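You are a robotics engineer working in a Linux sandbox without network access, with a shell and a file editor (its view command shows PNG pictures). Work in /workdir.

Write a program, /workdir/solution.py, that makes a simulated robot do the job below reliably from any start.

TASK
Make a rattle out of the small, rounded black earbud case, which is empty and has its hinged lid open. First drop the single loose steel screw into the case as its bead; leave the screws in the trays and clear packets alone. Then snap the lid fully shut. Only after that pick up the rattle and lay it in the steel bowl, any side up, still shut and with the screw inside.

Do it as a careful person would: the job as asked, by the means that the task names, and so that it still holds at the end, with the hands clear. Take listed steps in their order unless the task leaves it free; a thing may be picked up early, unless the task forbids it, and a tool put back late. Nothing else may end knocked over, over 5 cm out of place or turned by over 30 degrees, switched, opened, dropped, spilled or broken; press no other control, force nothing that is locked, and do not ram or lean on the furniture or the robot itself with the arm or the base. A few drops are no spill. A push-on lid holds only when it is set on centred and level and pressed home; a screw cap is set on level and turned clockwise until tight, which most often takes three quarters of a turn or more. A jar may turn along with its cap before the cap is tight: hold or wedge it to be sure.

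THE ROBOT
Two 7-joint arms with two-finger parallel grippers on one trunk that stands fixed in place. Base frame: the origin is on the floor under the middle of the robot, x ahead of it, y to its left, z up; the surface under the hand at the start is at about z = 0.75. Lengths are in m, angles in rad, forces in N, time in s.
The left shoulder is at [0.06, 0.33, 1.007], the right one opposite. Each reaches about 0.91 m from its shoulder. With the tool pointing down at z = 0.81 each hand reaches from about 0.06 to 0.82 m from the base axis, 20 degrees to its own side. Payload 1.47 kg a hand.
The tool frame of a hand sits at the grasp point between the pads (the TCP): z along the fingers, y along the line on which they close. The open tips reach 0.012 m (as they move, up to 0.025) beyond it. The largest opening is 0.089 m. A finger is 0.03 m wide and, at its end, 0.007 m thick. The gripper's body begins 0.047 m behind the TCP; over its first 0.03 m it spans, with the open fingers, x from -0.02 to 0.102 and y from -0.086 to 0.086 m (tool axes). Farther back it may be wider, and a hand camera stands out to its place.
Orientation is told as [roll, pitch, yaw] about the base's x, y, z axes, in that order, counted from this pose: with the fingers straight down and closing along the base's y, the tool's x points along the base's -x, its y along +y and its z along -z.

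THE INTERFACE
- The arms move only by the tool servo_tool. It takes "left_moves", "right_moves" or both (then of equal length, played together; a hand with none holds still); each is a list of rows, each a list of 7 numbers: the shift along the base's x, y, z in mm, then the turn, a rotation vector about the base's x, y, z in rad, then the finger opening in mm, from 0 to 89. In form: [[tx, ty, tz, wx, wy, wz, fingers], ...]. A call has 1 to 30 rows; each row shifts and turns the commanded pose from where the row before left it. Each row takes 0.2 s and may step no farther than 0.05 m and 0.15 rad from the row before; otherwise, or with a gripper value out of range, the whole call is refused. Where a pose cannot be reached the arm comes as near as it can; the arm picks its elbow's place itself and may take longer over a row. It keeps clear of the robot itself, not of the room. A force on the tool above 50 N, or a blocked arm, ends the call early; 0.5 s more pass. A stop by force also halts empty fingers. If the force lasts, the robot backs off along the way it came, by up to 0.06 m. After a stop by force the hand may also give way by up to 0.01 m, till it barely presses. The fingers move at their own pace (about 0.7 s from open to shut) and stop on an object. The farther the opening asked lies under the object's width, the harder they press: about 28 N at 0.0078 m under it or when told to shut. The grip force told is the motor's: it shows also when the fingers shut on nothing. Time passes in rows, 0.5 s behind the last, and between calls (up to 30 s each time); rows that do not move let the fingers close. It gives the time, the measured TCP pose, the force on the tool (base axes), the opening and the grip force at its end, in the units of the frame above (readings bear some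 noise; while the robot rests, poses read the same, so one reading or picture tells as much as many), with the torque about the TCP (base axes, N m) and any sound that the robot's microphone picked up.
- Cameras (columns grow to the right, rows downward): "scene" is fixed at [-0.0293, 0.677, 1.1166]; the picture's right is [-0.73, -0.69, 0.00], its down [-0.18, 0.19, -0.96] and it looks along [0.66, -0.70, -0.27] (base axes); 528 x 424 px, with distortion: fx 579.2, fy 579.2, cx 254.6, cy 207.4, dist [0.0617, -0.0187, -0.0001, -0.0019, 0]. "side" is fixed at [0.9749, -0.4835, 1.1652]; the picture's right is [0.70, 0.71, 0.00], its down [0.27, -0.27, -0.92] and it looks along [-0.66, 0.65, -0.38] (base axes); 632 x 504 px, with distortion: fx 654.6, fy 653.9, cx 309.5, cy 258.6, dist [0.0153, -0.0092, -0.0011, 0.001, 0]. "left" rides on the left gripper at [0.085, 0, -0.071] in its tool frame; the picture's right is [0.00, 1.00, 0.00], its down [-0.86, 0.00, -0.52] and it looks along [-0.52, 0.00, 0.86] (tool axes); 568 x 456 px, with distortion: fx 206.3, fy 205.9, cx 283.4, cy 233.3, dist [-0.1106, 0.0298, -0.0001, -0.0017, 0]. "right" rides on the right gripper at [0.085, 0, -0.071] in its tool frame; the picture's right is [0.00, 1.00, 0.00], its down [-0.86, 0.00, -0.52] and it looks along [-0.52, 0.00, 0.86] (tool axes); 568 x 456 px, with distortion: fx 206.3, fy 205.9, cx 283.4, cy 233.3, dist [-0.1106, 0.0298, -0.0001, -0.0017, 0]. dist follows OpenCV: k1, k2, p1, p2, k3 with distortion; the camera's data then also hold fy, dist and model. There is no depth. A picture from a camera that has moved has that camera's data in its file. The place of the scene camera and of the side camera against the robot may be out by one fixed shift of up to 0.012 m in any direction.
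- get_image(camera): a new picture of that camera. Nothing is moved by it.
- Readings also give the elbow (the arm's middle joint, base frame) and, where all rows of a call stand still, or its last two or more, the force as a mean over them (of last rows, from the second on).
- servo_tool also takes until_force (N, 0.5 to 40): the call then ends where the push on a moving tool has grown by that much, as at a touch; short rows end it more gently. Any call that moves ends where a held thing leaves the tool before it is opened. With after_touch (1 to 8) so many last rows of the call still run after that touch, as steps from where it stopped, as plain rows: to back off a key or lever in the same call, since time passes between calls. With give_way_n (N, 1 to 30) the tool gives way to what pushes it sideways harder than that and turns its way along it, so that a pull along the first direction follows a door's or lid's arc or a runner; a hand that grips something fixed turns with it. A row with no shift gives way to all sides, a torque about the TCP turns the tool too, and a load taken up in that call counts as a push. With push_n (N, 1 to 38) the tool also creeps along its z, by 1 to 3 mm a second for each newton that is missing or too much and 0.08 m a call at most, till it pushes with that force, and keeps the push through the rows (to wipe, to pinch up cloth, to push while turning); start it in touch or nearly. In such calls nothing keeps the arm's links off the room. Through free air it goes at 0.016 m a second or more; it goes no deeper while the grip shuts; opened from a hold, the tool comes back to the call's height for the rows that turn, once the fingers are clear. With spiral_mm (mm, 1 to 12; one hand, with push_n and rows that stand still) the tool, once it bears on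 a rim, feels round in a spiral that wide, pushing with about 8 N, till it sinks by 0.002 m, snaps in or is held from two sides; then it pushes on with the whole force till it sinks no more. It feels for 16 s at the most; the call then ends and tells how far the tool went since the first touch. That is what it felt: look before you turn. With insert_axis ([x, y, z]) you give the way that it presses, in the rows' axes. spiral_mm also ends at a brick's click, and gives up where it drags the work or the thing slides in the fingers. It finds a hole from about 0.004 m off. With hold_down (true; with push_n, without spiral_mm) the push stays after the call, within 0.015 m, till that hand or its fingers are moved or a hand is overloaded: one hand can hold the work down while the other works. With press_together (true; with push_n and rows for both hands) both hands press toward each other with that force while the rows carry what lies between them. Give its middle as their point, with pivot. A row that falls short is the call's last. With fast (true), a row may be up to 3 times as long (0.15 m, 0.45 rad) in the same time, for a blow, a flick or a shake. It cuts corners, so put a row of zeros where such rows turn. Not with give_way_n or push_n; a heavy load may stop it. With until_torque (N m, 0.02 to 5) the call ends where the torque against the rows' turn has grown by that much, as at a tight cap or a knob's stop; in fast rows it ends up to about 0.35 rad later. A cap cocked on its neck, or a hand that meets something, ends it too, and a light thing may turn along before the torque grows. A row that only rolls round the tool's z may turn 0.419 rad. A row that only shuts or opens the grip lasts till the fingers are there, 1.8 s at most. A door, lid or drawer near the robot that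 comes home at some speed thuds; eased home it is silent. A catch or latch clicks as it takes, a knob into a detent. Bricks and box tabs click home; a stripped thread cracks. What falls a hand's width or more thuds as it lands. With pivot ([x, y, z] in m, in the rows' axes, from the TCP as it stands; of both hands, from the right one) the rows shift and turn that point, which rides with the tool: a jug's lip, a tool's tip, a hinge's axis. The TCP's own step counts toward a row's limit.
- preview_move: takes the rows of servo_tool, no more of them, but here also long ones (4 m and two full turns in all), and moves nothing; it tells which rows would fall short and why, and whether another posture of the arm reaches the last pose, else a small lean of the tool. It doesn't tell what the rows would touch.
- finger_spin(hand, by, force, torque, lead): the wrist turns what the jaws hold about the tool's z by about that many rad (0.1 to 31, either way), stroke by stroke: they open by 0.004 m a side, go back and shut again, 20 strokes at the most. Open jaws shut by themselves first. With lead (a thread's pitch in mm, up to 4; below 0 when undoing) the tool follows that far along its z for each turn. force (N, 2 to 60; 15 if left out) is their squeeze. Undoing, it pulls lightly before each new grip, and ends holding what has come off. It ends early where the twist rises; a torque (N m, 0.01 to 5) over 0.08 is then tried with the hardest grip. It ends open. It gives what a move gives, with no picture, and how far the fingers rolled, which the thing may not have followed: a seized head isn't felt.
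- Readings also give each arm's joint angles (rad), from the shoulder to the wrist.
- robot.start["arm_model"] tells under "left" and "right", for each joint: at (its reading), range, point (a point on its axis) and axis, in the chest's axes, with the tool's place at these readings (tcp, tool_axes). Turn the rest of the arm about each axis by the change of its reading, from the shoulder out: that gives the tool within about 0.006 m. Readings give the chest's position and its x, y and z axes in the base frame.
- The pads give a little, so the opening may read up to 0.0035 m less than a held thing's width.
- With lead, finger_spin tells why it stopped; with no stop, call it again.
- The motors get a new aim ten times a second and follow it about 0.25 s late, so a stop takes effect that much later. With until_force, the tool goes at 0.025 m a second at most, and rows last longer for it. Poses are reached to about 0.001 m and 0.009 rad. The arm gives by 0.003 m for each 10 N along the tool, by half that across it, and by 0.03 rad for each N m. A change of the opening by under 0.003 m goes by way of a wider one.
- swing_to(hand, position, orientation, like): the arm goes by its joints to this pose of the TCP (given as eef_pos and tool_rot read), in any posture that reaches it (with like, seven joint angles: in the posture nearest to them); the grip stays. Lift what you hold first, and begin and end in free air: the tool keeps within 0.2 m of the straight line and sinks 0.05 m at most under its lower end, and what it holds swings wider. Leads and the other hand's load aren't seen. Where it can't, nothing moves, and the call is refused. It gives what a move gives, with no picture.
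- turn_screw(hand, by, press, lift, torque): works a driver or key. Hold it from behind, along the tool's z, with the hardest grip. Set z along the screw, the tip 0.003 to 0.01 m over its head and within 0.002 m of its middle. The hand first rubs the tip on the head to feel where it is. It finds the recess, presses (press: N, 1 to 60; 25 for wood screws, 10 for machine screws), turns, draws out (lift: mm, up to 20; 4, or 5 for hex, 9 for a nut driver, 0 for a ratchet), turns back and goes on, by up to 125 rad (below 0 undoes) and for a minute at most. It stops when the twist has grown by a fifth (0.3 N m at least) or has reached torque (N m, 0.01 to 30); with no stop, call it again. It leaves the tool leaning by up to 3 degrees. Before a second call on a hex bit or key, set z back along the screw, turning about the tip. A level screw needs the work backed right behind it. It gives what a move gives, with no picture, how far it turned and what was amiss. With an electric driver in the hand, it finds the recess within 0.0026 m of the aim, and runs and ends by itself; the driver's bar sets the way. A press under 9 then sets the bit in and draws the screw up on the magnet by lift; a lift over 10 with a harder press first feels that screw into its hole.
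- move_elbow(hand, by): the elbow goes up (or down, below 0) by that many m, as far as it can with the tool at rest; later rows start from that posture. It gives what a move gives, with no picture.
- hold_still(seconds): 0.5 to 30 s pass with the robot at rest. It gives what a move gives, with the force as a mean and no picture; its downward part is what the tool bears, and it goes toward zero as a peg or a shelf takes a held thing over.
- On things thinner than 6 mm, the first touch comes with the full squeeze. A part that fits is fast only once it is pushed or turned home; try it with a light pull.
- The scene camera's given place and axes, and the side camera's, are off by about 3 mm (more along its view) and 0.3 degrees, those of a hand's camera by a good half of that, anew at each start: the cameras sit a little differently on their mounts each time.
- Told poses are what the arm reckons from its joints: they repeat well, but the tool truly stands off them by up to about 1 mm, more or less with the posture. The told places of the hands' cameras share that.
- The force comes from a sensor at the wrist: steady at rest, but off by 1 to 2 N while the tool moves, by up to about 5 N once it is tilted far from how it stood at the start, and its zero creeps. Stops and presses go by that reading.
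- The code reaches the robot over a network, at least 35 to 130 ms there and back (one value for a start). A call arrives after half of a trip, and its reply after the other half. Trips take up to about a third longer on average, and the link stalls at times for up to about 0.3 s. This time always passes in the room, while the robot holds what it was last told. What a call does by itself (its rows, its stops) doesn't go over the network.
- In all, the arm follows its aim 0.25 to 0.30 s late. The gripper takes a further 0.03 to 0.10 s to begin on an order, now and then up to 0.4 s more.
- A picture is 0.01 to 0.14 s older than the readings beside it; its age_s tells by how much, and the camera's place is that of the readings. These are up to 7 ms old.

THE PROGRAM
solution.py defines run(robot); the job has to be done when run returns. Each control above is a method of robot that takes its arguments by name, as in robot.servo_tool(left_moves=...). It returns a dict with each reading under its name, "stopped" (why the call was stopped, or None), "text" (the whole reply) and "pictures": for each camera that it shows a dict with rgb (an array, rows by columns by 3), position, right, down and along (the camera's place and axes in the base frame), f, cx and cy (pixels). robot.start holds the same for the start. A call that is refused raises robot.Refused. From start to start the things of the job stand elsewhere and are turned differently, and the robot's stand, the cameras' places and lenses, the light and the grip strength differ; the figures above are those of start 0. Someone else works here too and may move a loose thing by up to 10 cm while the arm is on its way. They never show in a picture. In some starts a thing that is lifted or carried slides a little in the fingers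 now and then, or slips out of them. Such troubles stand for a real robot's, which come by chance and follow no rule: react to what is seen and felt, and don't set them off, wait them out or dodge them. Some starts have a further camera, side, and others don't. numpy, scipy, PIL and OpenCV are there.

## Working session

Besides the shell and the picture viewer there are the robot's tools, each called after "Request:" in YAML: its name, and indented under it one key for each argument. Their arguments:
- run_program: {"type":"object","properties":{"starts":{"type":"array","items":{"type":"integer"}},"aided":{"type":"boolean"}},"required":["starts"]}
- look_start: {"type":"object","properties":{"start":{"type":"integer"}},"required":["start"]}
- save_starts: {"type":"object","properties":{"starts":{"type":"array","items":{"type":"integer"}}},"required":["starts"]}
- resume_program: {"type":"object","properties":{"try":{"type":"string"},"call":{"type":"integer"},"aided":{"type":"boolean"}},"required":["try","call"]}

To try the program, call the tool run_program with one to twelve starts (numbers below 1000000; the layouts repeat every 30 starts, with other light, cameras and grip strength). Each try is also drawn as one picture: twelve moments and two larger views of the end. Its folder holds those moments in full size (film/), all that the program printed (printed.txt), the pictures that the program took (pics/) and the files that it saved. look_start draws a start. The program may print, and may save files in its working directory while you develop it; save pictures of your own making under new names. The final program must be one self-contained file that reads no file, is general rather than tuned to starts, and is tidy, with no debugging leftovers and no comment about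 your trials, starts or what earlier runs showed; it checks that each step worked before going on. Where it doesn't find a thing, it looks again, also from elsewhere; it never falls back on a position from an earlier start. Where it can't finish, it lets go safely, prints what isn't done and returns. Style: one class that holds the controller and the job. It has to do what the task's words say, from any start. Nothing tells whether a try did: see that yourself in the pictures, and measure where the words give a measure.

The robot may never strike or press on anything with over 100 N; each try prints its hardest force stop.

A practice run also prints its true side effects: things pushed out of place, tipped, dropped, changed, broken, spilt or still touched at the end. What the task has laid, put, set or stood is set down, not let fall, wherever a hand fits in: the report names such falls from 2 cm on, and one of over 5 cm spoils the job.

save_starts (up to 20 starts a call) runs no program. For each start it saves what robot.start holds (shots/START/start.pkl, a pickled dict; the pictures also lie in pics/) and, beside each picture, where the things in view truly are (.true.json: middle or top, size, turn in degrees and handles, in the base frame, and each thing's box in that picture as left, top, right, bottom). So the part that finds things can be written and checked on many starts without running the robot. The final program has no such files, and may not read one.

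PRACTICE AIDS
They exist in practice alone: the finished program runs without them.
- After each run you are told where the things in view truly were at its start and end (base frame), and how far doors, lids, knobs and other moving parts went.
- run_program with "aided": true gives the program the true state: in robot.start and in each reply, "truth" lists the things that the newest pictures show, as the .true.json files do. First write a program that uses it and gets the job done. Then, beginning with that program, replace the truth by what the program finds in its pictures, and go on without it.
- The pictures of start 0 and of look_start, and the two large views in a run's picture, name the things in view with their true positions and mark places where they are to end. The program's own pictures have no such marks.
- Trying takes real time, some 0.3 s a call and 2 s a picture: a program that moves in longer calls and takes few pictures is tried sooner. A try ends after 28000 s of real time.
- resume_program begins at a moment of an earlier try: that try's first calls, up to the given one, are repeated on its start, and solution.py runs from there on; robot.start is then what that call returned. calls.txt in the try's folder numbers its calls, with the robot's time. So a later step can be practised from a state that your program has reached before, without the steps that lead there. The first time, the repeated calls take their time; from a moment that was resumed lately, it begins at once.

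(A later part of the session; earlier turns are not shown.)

Request:
run_program:
  starts: [1020,1051,1082,1113,1144,1175,1206,1237,1268,1299]

```text
start 1020: the program ran to its end; ended at 133 s after 72 calls; force stops 0; side effects: none; picture: runs/025_start1020/film.png
truly, at the start (base frame, m): screw middle [0.532, 0.034, 0.752], turned 43.0 degrees; earbud case middle [0.599, -0.117, 0.76], turned -42.0 degrees; earbud case lid middle [0.62, -0.094, 0.789], turned to 100.0 degrees (shut 0.0, open 100.0); steel bowl middle [0.59, 0.33, 0.773], turned 149.0 degrees; blanking plate middle [0.654, 0.024, 0.768], turned 180.0 degrees; blanking plate middle [0.718, 0.035, 0.782], turned -97.0 degrees; blanking plate middle [0.703, 0.027, 0.766], turned 37.0 degrees; blanking plate middle [0.706, 0.0, 0.765], turned -180.0 degrees; green bottle cap middle [0.691, -0.038, 0.762], turned -90.0 degrees; blanking plate middle [0.742, 0.039, 0.764], turned -97.0 degrees; black phone middle [0.699, -0.149, 0.759], turned -71.0 degrees; fennel sachet middle [0.705, -0.039, 0.754], its own corners [[0.664, -0.004, 0.754], [0.664, -0.074, 0.754], [0.745, -0.074, 0.754], [0.745, -0.004, 0.754]], 100% lying open; blanking plate middle [0.776, 0.011, 0.774], turned 152.0 degrees; socket insert middle [0.771, 0.022, 0.76], turned 7.0 degrees; jute sacking middle [0.724, -0.344, 0.76], its own corners [[0.522, -0.115, 0.753], [0.619, -0.646, 0.752], [0.949, -0.586, 0.754], [0.846, -0.077, 0.754]], 70% lying open
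truly, at the end (base frame, m): screw middle [0.594, 0.318, 0.765], turned 173.0 degrees; earbud case middle [0.591, 0.329, 0.764], turned 91.0 degrees; earbud case lid middle [0.592, 0.329, 0.778], turned to -0.0 degrees (shut 0.0, open 100.0); steel bowl middle [0.59, 0.33, 0.773], turned 149.0 degrees; jute sacking middle [0.723, -0.344, 0.76], its own corners [[0.521, -0.113, 0.753], [0.619, -0.646, 0.752], [0.949, -0.586, 0.754], [0.846, -0.077, 0.754]], 70% lying open; clear wrapper middle [0.734, 0.425, 0.754], its own corners [[0.763, 0.368, 0.752], [0.78, 0.467, 0.752], [0.71, 0.483, 0.755], [0.685, 0.386, 0.752]], 98% lying open
truly, parts that move: earbud case lid turns from 0 (shut) to 100 (open) degrees: 100 at the start, -0 to 100 on the way, -0 at the end; piano switch rocker turns from 0 (shut) to 10 (open) degrees: 0 at the start, 0 to 0 on the way, 0 at the end; piano switch rocker turns from 0 (shut) to 10 (open) degrees: 0 at the start, 0 to 0 on the way, 0 at the end; piano switch rocker turns from 0 (shut) to 10 (open) degrees: -0 at the start, -0 to -0 on the way, -0 at the end
The rattle lies shut in the bowl.

start 1051: the program ran to its end; ended at 120 s after 68 calls; force stops 0; side effects: none; picture: runs/025_start1051/film.png
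truly, at the start (base frame, m): screw middle [0.35, 0.04, 0.752], turned -75.0 degrees; earbud case middle [0.499, -0.067, 0.76], turned -42.0 degrees; earbud case lid middle [0.52, -0.044, 0.789], turned to 100.0 degrees (shut 0.0, open 100.0); steel bowl middle [0.392, 0.191, 0.773], turned 43.0 degrees; black phone middle [0.599, -0.099, 0.759], turned -71.0 degrees; green bottle cap middle [0.591, 0.012, 0.762], turned -90.0 degrees; jute sacking middle [0.624, -0.294, 0.76], its own corners [[0.422, -0.065, 0.753], [0.519, -0.596, 0.752], [0.849, -0.536, 0.754], [0.746, -0.027, 0.754]], 70% lying open; fennel sachet middle [0.605, 0.011, 0.754], its own corners [[0.564, 0.046, 0.754], [0.564, -0.024, 0.754], [0.645, -0.024, 0.754], [0.645, 0.046, 0.754]], 100% lying open; blanking plate middle [0.554, 0.074, 0.768], turned 180.0 degrees; blanking plate middle [0.606, 0.05, 0.765], turned -180.0 degrees; small oil bottle middle [0.703, -0.054, 0.765], turned 111.0 degrees; blanking plate middle [0.603, 0.077, 0.766], turned 37.0 degrees; blanking plate middle [0.618, 0.085, 0.782], turned -97.0 degrees; oil bottle cap middle [0.724, -0.045, 0.766], turned 111.0 degrees; blanking plate middle [0.676, 0.061, 0.774], turned 152.0 degrees; blanking plate middle [0.642, 0.089, 0.764], turned -97.0 degrees
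truly, at the end (base frame, m): screw middle [0.397, 0.183, 0.765], turned 23.0 degrees; earbud case middle [0.393, 0.193, 0.764], turned 113.0 degrees; earbud case lid middle [0.393, 0.193, 0.778], turned to 0.0 degrees (shut 0.0, open 100.0); steel bowl middle [0.392, 0.191, 0.773], turned 43.0 degrees; clear wrapper middle [0.634, 0.475, 0.754], its own corners [[0.663, 0.418, 0.752], [0.68, 0.517, 0.752], [0.61, 0.533, 0.755], [0.585, 0.436, 0.752]], 98% lying open; jute sacking middle [0.624, -0.294, 0.76], its own corners [[0.421, -0.063, 0.753], [0.519, -0.596, 0.752], [0.849, -0.536, 0.754], [0.746, -0.027, 0.754]], 70% lying open; green card scrap middle [0.61, 0.584, 0.753], its own corners [[0.581, 0.6, 0.753], [0.616, 0.551, 0.753], [0.639, 0.568, 0.752], [0.604, 0.616, 0.754]], 100% lying open; packed screw middle [0.712, 0.324, 0.755], turned -76.0 degrees; wrapped screw packet middle [0.716, 0.324, 0.757], its own corners [[0.734, 0.308, 0.757], [0.725, 0.346, 0.756], [0.697, 0.339, 0.757], [0.707, 0.302, 0.757]], 100% lying open; packed screw middle [0.72, 0.323, 0.755], turned 112.0 degrees
truly, parts that move: earbud case lid turns from 0 (shut) to 100 (open) degrees: 100 at the start, -0 to 100 on the way, 0 at the end; piano switch rocker turns from 0 (shut) to 10 (open) degrees: 0 at the start, 0 to 0 on the way, 0 at the end
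The rattle lies shut in the bowl.

start 1082: the program ran to its end; ended at 136 s after 74 calls; force stops 0; side effects: none; picture: runs/025_start1082/film.png
truly, at the start (base frame, m): screw middle [0.379, 0.029, 0.752], turned 18.0 degrees; earbud case middle [0.549, -0.117, 0.76], turned -42.0 degrees; earbud case lid middle [0.57, -0.094, 0.789], turned to 100.0 degrees (shut 0.0, open 100.0); steel bowl middle [0.482, 0.218, 0.773], turned -146.0 degrees; blanking plate middle [0.604, 0.024, 0.768], turned 180.0 degrees; blanking plate middle [0.668, 0.035, 0.782], turned -97.0 degrees; blanking plate middle [0.653, 0.027, 0.766], turned 37.0 degrees; blanking plate middle [0.656, 0.0, 0.765], turned -180.0 degrees; green bottle cap middle [0.641, -0.038, 0.762], turned -90.0 degrees; blanking plate middle [0.692, 0.039, 0.764], turned -97.0 degrees; fennel sachet middle [0.655, -0.039, 0.754], its own corners [[0.614, -0.004, 0.754], [0.614, -0.074, 0.754], [0.695, -0.074, 0.754], [0.695, -0.004, 0.754]], 100% lying open; blanking plate middle [0.726, 0.011, 0.774], turned 152.0 degrees; black phone middle [0.649, -0.149, 0.759], turned -71.0 degrees; socket insert middle [0.721, 0.022, 0.76], turned 7.0 degrees; jute sacking middle [0.674, -0.344, 0.76], its own corners [[0.472, -0.115, 0.753], [0.569, -0.646, 0.752], [0.899, -0.586, 0.754], [0.796, -0.077, 0.754]], 70% lying open; piano switch rocker middle [0.779, 0.223, 0.771], turned to 0.0 degrees (shut 0.0, open 10.0)
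truly, at the end (base frame, m): screw middle [0.481, 0.208, 0.765], turned 21.0 degrees; earbud case middle [0.481, 0.218, 0.764], turned 94.0 degrees; earbud case lid middle [0.482, 0.218, 0.778], turned to -0.0 degrees (shut 0.0, open 100.0); steel bowl middle [0.482, 0.218, 0.773], turned -146.0 degrees; jute sacking middle [0.674, -0.344, 0.76], its own corners [[0.471, -0.113, 0.753], [0.569, -0.646, 0.752], [0.899, -0.586, 0.754], [0.796, -0.077, 0.754]], 70% lying open
truly, parts that move: earbud case lid turns from 0 (shut) to 100 (open) degrees: 100 at the start, -0 to 100 on the way, -0 at the end; piano switch rocker turns from 0 (shut) to 10 (open) degrees: 0 at the start, 0 to 0 on the way, 0 at the end
The rattle lies shut in the bowl.

start 1113: the program ran to its end; ended at 128 s after 72 calls; force stops 0; side effects: none; picture: runs/025_start1113/film.png
truly, at the start (base frame, m): screw middle [0.58, 0.004, 0.752], turned 98.0 degrees; earbud case middle [0.549, -0.067, 0.76], turned -42.0 degrees; earbud case lid middle [0.57, -0.044, 0.789], turned to 100.0 degrees (shut 0.0, open 100.0); steel bowl middle [0.439, 0.16, 0.773], turned -106.0 degrees; blanking plate middle [0.604, 0.074, 0.768], turned 180.0 degrees; blanking plate middle [0.668, 0.085, 0.782], turned -97.0 degrees; blanking plate middle [0.653, 0.077, 0.766], turned 37.0 degrees; blanking plate middle [0.656, 0.05, 0.765], turned -180.0 degrees; green bottle cap middle [0.641, 0.012, 0.762], turned -90.0 degrees; blanking plate middle [0.692, 0.089, 0.764], turned -97.0 degrees; fennel sachet middle [0.655, 0.011, 0.754], its own corners [[0.614, 0.046, 0.754], [0.614, -0.024, 0.754], [0.695, -0.024, 0.754], [0.695, 0.046, 0.754]], 100% lying open; blanking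 plate middle [0.726, 0.061, 0.774], turned 152.0 degrees; socket insert middle [0.721, 0.072, 0.76], turned 7.0 degrees; jute sacking middle [0.674, -0.294, 0.76], its own corners [[0.472, -0.065, 0.753], [0.569, -0.596, 0.752], [0.899, -0.536, 0.754], [0.796, -0.027, 0.754]], 70% lying open; black phone middle [0.649, -0.099, 0.759], turned -71.0 degrees; piano switch rocker middle [0.779, 0.273, 0.771], turned to 0.0 degrees (shut 0.0, open 10.0)
truly, at the end (base frame, m): screw middle [0.488, 0.1, 0.765], turned -151.0 degrees; earbud case middle [0.482, 0.107, 0.764], turned 112.0 degrees; earbud case lid middle [0.483, 0.108, 0.778], turned to -0.0 degrees (shut 0.0, open 100.0); steel bowl middle [0.482, 0.105, 0.773], turned -106.0 degrees; clear wrapper middle [0.684, 0.475, 0.754], its own corners [[0.713, 0.418, 0.752], [0.73, 0.517, 0.752], [0.66, 0.533, 0.755], [0.635, 0.436, 0.752]], 98% lying open; jute sacking middle [0.674, -0.294, 0.76], its own corners [[0.471, -0.063, 0.753], [0.569, -0.596, 0.752], [0.899, -0.536, 0.754], [0.796, -0.027, 0.754]], 70% lying open; green card scrap middle [0.66, 0.584, 0.753], its own corners [[0.631, 0.6, 0.753], [0.666, 0.551, 0.753], [0.689, 0.568, 0.752], [0.654, 0.616, 0.754]], 100% lying open
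truly, parts that move: earbud case lid turns from 0 (shut) to 100 (open) degrees: 100 at the start, -0 to 100 on the way, -0 at the end; piano switch rocker turns from 0 (shut) to 10 (open) degrees: 0 at the start, 0 to 0 on the way, 0 at the end
The rattle lies shut in the bowl.

start 1144: the program ran to its end; ended at 117 s after 68 calls; force stops 0; side effects: none; picture: runs/025_start1144/film.png
truly, at the start (base frame, m): screw middle [0.442, 0.001, 0.752], turned -125.0 degrees; earbud case middle [0.549, -0.117, 0.76], turned -42.0 degrees; earbud case lid middle [0.57, -0.094, 0.789], turned to 100.0 degrees (shut 0.0, open 100.0); steel bowl middle [0.431, 0.157, 0.773], turned 179.0 degrees; blanking plate middle [0.604, 0.024, 0.768], turned 180.0 degrees; blanking plate middle [0.668, 0.035, 0.782], turned -97.0 degrees; blanking plate middle [0.653, 0.027, 0.766], turned 37.0 degrees; blanking plate middle [0.656, 0.0, 0.765], turned -180.0 degrees; green bottle cap middle [0.641, -0.038, 0.762], turned -90.0 degrees; blanking plate middle [0.692, 0.039, 0.764], turned -97.0 degrees; fennel sachet middle [0.655, -0.039, 0.754], its own corners [[0.614, -0.004, 0.754], [0.614, -0.074, 0.754], [0.695, -0.074, 0.754], [0.695, -0.004, 0.754]], 100% lying open; blanking plate middle [0.726, 0.011, 0.774], turned 152.0 degrees; socket insert middle [0.721, 0.022, 0.76], turned 7.0 degrees; piano switch rocker middle [0.779, 0.223, 0.771], turned to 0.0 degrees (shut 0.0, open 10.0); wrapped piano switch middle [0.779, 0.223, 0.761], turned 105.0 degrees; clear switch sleeve middle [0.774, 0.242, 0.761], its own corners [[0.81, 0.191, 0.762], [0.778, 0.306, 0.759], [0.739, 0.296, 0.759], [0.769, 0.179, 0.762]], 83% lying open
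truly, at the end (base frame, m): screw middle [0.43, 0.149, 0.765], turned 24.0 degrees; earbud case middle [0.428, 0.159, 0.764], turned 114.0 degrees; earbud case lid middle [0.429, 0.159, 0.778], turned to -0.0 degrees (shut 0.0, open 100.0); steel bowl middle [0.431, 0.157, 0.773], turned 179.0 degrees; jute sacking middle [0.673, -0.344, 0.76], its own corners [[0.471, -0.113, 0.753], [0.569, -0.646, 0.752], [0.899, -0.586, 0.754], [0.796, -0.077, 0.754]], 70% lying open; green card scrap middle [0.66, 0.534, 0.753], its own corners [[0.631, 0.55, 0.753], [0.666, 0.501, 0.753], [0.689, 0.518, 0.752], [0.654, 0.566, 0.754]], 100% lying open; clear wrapper middle [0.684, 0.425, 0.754], its own corners [[0.713, 0.368, 0.752], [0.73, 0.467, 0.752], [0.66, 0.483, 0.755], [0.635, 0.386, 0.752]], 98% lying open
truly, parts that move: earbud case lid turns from 0 (shut) to 100 (open) degrees: 100 at the start, -0 to 100 on the way, -0 at the end; piano switch rocker turns from 0 (shut) to 10 (open) degrees: 0 at the start, 0 to 0 on the way, 0 at the end
The rattle lies shut in the bowl.

start 1175: the program ran to its end; ended at 129 s after 68 calls; force stops 0; side effects: none; picture: runs/025_start1175/film.png
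truly, at the start (base frame, m): screw middle [0.35, 0.082, 0.752], turned -8.0 degrees; earbud case middle [0.499, -0.167, 0.76], turned -42.0 degrees; earbud case lid middle [0.52, -0.144, 0.789], turned to 100.0 degrees (shut 0.0, open 100.0); steel bowl middle [0.445, 0.21, 0.773], turned -86.0 degrees; black phone middle [0.599, -0.199, 0.759], turned -71.0 degrees; jute sacking middle [0.624, -0.394, 0.76], its own corners [[0.422, -0.165, 0.753], [0.518, -0.696, 0.752], [0.849, -0.636, 0.754], [0.746, -0.127, 0.754]], 70% lying open; blanking plate middle [0.618, -0.015, 0.782], turned -97.0 degrees; blanking plate middle [0.554, -0.026, 0.768], turned 180.0 degrees; green bottle cap middle [0.591, -0.088, 0.762], turned -90.0 degrees; blanking plate middle [0.603, -0.023, 0.766], turned 37.0 degrees; blanking plate middle [0.642, -0.011, 0.764], turned -97.0 degrees; fennel sachet middle [0.605, -0.089, 0.754], its own corners [[0.564, -0.054, 0.754], [0.564, -0.124, 0.754], [0.645, -0.124, 0.754], [0.645, -0.054, 0.754]], 100% lying open; blanking plate middle [0.606, -0.05, 0.765], turned -180.0 degrees; small oil bottle middle [0.703, -0.154, 0.765], turned 111.0 degrees; blanking plate middle [0.676, -0.039, 0.774], turned 152.0 degrees; socket insert middle [0.671, -0.028, 0.76], turned 7.0 degrees
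truly, at the end (base frame, m): screw middle [0.448, 0.201, 0.765], turned -19.0 degrees; earbud case middle [0.445, 0.211, 0.764], turned 98.0 degrees; earbud case lid middle [0.446, 0.211, 0.778], turned to -0.0 degrees (shut 0.0, open 100.0); steel bowl middle [0.445, 0.21, 0.773], turned -86.0 degrees; green card scrap middle [0.61, 0.484, 0.753], its own corners [[0.581, 0.5, 0.753], [0.616, 0.451, 0.753], [0.639, 0.468, 0.752], [0.604, 0.516, 0.754]], 100% lying open; jute sacking middle [0.623, -0.394, 0.76], its own corners [[0.421, -0.163, 0.753], [0.519, -0.696, 0.752], [0.849, -0.636, 0.754], [0.746, -0.127, 0.754]], 70% lying open; clear wrapper middle [0.634, 0.375, 0.754], its own corners [[0.663, 0.318, 0.752], [0.68, 0.417, 0.752], [0.61, 0.433, 0.755], [0.585, 0.336, 0.752]], 98% lying open; black phone middle [0.601, -0.2, 0.759], turned -70.0 degrees; clear wrapper middle [0.698, 0.561, 0.755], its own corners [[0.652, 0.536, 0.752], [0.726, 0.518, 0.764], [0.745, 0.582, 0.752], [0.667, 0.605, 0.754]], 95% lying open
truly, parts that move: earbud case lid turns from 0 (shut) to 100 (open) degrees: 100 at the start, -0 to 100 on the way, -0 at the end; piano switch rocker turns from 0 (shut) to 10 (open) degrees: 0 at the start, 0 to 0 on the way, 0 at the end
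The rattle lies shut in the bowl.

start 1206: the program ran to its end; ended at 127 s after 72 calls; force stops 0; side effects: none; picture: runs/025_start1206/film.png
truly, at the start (base frame, m): screw middle [0.394, -0.306, 0.752], turned 65.0 degrees; earbud case middle [0.549, -0.167, 0.76], turned -42.0 degrees; earbud case lid middle [0.57, -0.144, 0.789], turned to 100.0 degrees (shut 0.0, open 100.0); steel bowl middle [0.554, 0.101, 0.773], turned -26.0 degrees; blanking plate middle [0.604, -0.026, 0.768], turned 180.0 degrees; blanking plate middle [0.668, -0.015, 0.782], turned -97.0 degrees; blanking plate middle [0.653, -0.023, 0.766], turned 37.0 degrees; blanking plate middle [0.656, -0.05, 0.765], turned -180.0 degrees; green bottle cap middle [0.641, -0.088, 0.762], turned -90.0 degrees; blanking plate middle [0.692, -0.011, 0.764], turned -97.0 degrees; fennel sachet middle [0.655, -0.089, 0.754], its own corners [[0.614, -0.054, 0.754], [0.614, -0.124, 0.754], [0.695, -0.124, 0.754], [0.695, -0.054, 0.754]], 100% lying open; black phone middle [0.649, -0.199, 0.759], turned -71.0 degrees; blanking plate middle [0.726, -0.039, 0.774], turned 152.0 degrees; socket insert middle [0.721, -0.028, 0.76], turned 7.0 degrees; jute sacking middle [0.674, -0.394, 0.76], its own corners [[0.472, -0.165, 0.753], [0.568, -0.696, 0.752], [0.899, -0.636, 0.754], [0.796, -0.127, 0.754]], 70% lying open; piano switch rocker middle [0.779, 0.173, 0.771], turned to 0.0 degrees (shut 0.0, open 10.0)
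truly, at the end (base frame, m): screw middle [0.507, 0.167, 0.765], turned -173.0 degrees; earbud case middle [0.501, 0.176, 0.764], turned 98.0 degrees; earbud case lid middle [0.502, 0.177, 0.778], turned to -0.0 degrees (shut 0.0, open 100.0); steel bowl middle [0.502, 0.173, 0.773], turned -17.0 degrees; green card scrap middle [0.66, 0.484, 0.753], its own corners [[0.631, 0.5, 0.753], [0.666, 0.451, 0.753], [0.689, 0.468, 0.752], [0.654, 0.516, 0.754]], 100% lying open; jute sacking middle [0.673, -0.394, 0.76], its own corners [[0.471, -0.162, 0.753], [0.569, -0.696, 0.752], [0.899, -0.636, 0.754], [0.796, -0.127, 0.754]], 70% lying open; clear wrapper middle [0.684, 0.375, 0.754], its own corners [[0.713, 0.318, 0.752], [0.73, 0.417, 0.752], [0.66, 0.433, 0.755], [0.635, 0.336, 0.752]], 98% lying open; black phone middle [0.65, -0.2, 0.759], turned -70.0 degrees
truly, parts that move: earbud case lid turns from 0 (shut) to 100 (open) degrees: 100 at the start, -0 to 100 on the way, -0 at the end; piano switch rocker turns from 0 (shut) to 10 (open) degrees: 0 at the start, 0 to 0 on the way, 0 at the end
The rattle lies shut in the bowl.

start 1237: the program ran to its end; ended at 129 s after 72 calls; force stops 0; side effects: none; picture: runs/025_start1237/film.png
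truly, at the start (base frame, m): screw middle [0.465, 0.048, 0.752], turned 177.0 degrees; earbud case middle [0.499, -0.117, 0.76], turned -42.0 degrees; earbud case lid middle [0.52, -0.094, 0.789], turned to 100.0 degrees (shut 0.0, open 100.0); steel bowl middle [0.501, 0.288, 0.773], turned 126.0 degrees; black phone middle [0.599, -0.149, 0.759], turned -71.0 degrees; green bottle cap middle [0.591, -0.038, 0.762], turned -90.0 degrees; blanking plate middle [0.554, 0.024, 0.768], turned 180.0 degrees; fennel sachet middle [0.605, -0.039, 0.754], its own corners [[0.564, -0.004, 0.754], [0.564, -0.074, 0.754], [0.645, -0.074, 0.754], [0.645, -0.004, 0.754]], 100% lying open; blanking plate middle [0.606, 0.0, 0.765], turned -180.0 degrees; jute sacking middle [0.624, -0.344, 0.76], its own corners [[0.422, -0.115, 0.753], [0.519, -0.646, 0.752], [0.849, -0.586, 0.754], [0.746, -0.077, 0.754]], 70% lying open; blanking plate middle [0.603, 0.027, 0.766], turned 37.0 degrees; blanking plate middle [0.618, 0.035, 0.782], turned -97.0 degrees; small oil bottle middle [0.703, -0.104, 0.765], turned 111.0 degrees; blanking plate middle [0.676, 0.011, 0.774], turned 152.0 degrees; blanking plate middle [0.642, 0.039, 0.764], turned -97.0 degrees; oil bottle cap middle [0.724, -0.095, 0.766], turned 111.0 degrees
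truly, at the end (base frame, m): screw middle [0.505, 0.279, 0.765], turned -155.0 degrees; earbud case middle [0.501, 0.291, 0.764], turned 90.0 degrees; earbud case lid middle [0.502, 0.291, 0.778], turned to -0.0 degrees (shut 0.0, open 100.0); steel bowl middle [0.501, 0.288, 0.773], turned 126.0 degrees; jute sacking middle [0.624, -0.344, 0.76], its own corners [[0.421, -0.113, 0.753], [0.519, -0.646, 0.752], [0.849, -0.586, 0.754], [0.746, -0.077, 0.754]], 70% lying open; clear wrapper middle [0.634, 0.425, 0.754], its own corners [[0.663, 0.368, 0.752], [0.68, 0.467, 0.752], [0.61, 0.483, 0.755], [0.585, 0.386, 0.752]], 98% lying open; green card scrap middle [0.61, 0.534, 0.753], its own corners [[0.581, 0.55, 0.753], [0.616, 0.501, 0.753], [0.639, 0.518, 0.752], [0.604, 0.566, 0.754]], 100% lying open; black phone middle [0.6, -0.15, 0.759], turned -71.0 degrees
truly, parts that move: earbud case lid turns from 0 (shut) to 100 (open) degrees: 100 at the start, -0 to 100 on the way, -0 at the end; piano switch rocker turns from 0 (shut) to 10 (open) degrees: 0 at the start, 0 to 0 on the way, 0 at the end
The rattle lies shut in the bowl.

start 1268: the program ran to its end; ended at 139 s after 78 calls; force stops 0; side effects: none; picture: runs/025_start1268/film.png
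truly, at the start (base frame, m): screw middle [0.418, -0.042, 0.752], turned 180.0 degrees; earbud case middle [0.499, -0.167, 0.76], turned -42.0 degrees; earbud case lid middle [0.52, -0.144, 0.789], turned to 100.0 degrees (shut 0.0, open 100.0); steel bowl middle [0.453, 0.189, 0.773], turned 140.0 degrees; black phone middle [0.599, -0.199, 0.759], turned -71.0 degrees; blanking plate middle [0.554, -0.026, 0.768], turned 180.0 degrees; jute sacking middle [0.624, -0.394, 0.76], its own corners [[0.422, -0.165, 0.753], [0.518, -0.696, 0.752], [0.849, -0.636, 0.754], [0.746, -0.127, 0.754]], 70% lying open; blanking plate middle [0.618, -0.015, 0.782], turned -97.0 degrees; green bottle cap middle [0.591, -0.088, 0.762], turned -90.0 degrees; blanking plate middle [0.603, -0.023, 0.766], turned 37.0 degrees; fennel sachet middle [0.605, -0.089, 0.754], its own corners [[0.564, -0.054, 0.754], [0.564, -0.124, 0.754], [0.645, -0.124, 0.754], [0.645, -0.054, 0.754]], 100% lying open; blanking plate middle [0.606, -0.05, 0.765], turned -180.0 degrees; blanking plate middle [0.642, -0.011, 0.764], turned -97.0 degrees; small oil bottle middle [0.703, -0.154, 0.765], turned 111.0 degrees; blanking plate middle [0.676, -0.039, 0.774], turned 152.0 degrees; socket insert middle [0.671, -0.028, 0.76], turned 7.0 degrees
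truly, at the end (base frame, m): screw middle [0.444, 0.261, 0.765], turned -176.0 degrees; earbud case middle [0.44, 0.271, 0.764], turned 98.0 degrees; earbud case lid middle [0.441, 0.271, 0.778], turned to -0.0 degrees (shut 0.0, open 100.0); steel bowl middle [0.44, 0.267, 0.773], turned 141.0 degrees; green card scrap middle [0.61, 0.484, 0.753], its own corners [[0.581, 0.5, 0.753], [0.616, 0.451, 0.753], [0.639, 0.468, 0.752], [0.604, 0.516, 0.754]], 100% lying open; jute sacking middle [0.623, -0.394, 0.76], its own corners [[0.42, -0.161, 0.753], [0.518, -0.696, 0.752], [0.849, -0.636, 0.754], [0.746, -0.127, 0.754]], 70% lying open; clear wrapper middle [0.634, 0.375, 0.754], its own corners [[0.663, 0.318, 0.752], [0.68, 0.417, 0.752], [0.61, 0.433, 0.755], [0.585, 0.336, 0.752]], 98% lying open; black phone middle [0.6, -0.2, 0.759], turned -70.0 degrees
truly, parts that move: earbud case lid turns from 0 (shut) to 100 (open) degrees: 100 at the start, -0 to 100 on the way, -0 at the end; piano switch rocker turns from 0 (shut) to 10 (open) degrees: 0 at the start, 0 to 0 on the way, 0 at the end
The rattle lies shut in the bowl.

start 1299: the program ran to its end; ended at 127 s after 72 calls; force stops 0; side effects: none; picture: runs/025_start1299/film.png
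truly, at the start (base frame, m): screw middle [0.441, -0.189, 0.752], turned -10.0 degrees; earbud case middle [0.549, -0.117, 0.76], turned -42.0 degrees; earbud case lid middle [0.57, -0.094, 0.789], turned to 100.0 degrees (shut 0.0, open 100.0); steel bowl middle [0.552, 0.264, 0.773], turned -71.0 degrees; blanking plate middle [0.604, 0.024, 0.768], turned 180.0 degrees; blanking plate middle [0.668, 0.035, 0.782], turned -97.0 degrees; blanking plate middle [0.653, 0.027, 0.766], turned 37.0 degrees; blanking plate middle [0.656, 0.0, 0.765], turned -180.0 degrees; green bottle cap middle [0.641, -0.038, 0.762], turned -90.0 degrees; blanking plate middle [0.692, 0.039, 0.764], turned -97.0 degrees; fennel sachet middle [0.655, -0.039, 0.754], its own corners [[0.614, -0.004, 0.754], [0.614, -0.074, 0.754], [0.695, -0.074, 0.754], [0.695, -0.004, 0.754]], 100% lying open; black phone middle [0.649, -0.149, 0.759], turned -71.0 degrees; blanking plate middle [0.726, 0.011, 0.774], turned 152.0 degrees; socket insert middle [0.721, 0.022, 0.76], turned 7.0 degrees; jute sacking middle [0.674, -0.344, 0.76], its own corners [[0.472, -0.115, 0.753], [0.569, -0.646, 0.752], [0.899, -0.586, 0.754], [0.796, -0.077, 0.754]], 70% lying open; piano switch rocker middle [0.779, 0.223, 0.771], turned to 0.0 degrees (shut 0.0, open 10.0)
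truly, at the end (base frame, m): screw middle [0.548, 0.256, 0.765], turned 5.0 degrees; earbud case middle [0.551, 0.266, 0.764], turned 89.0 degrees; earbud case lid middle [0.552, 0.266, 0.778], turned to -0.0 degrees (shut 0.0, open 100.0); steel bowl middle [0.552, 0.264, 0.773], turned -71.0 degrees; jute sacking middle [0.673, -0.344, 0.76], its own corners [[0.471, -0.113, 0.753], [0.569, -0.646, 0.752], [0.899, -0.586, 0.754], [0.796, -0.077, 0.754]], 70% lying open; clear wrapper middle [0.684, 0.425, 0.754], its own corners [[0.713, 0.368, 0.752], [0.73, 0.467, 0.752], [0.66, 0.483, 0.755], [0.635, 0.386, 0.752]], 98% lying open
truly, parts that move: earbud case lid turns from 0 (shut) to 100 (open) degrees: 100 at the start, -0 to 100 on the way, -0 at the end; piano switch rocker turns from 0 (shut) to 10 (open) degrees: 0 at the start, 0 to 0 on the way, 0 at the end
The rattle lies shut in the bowl.
```

View /workdir/runs/025_start1206/film.png

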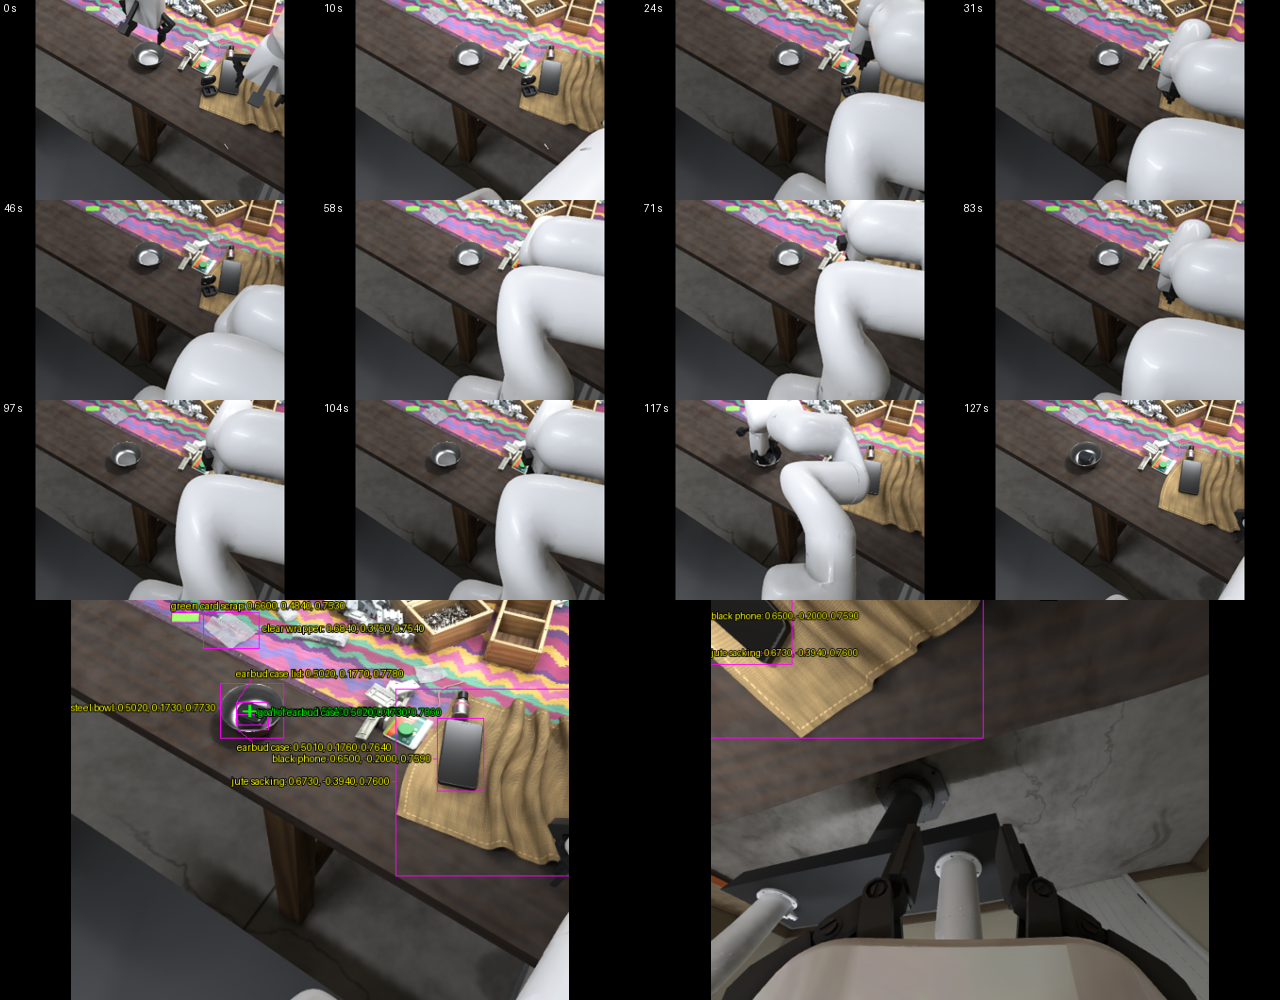

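```bash
cd /workdir; cmp final.py solution.py && echo same
```

```text
same
```

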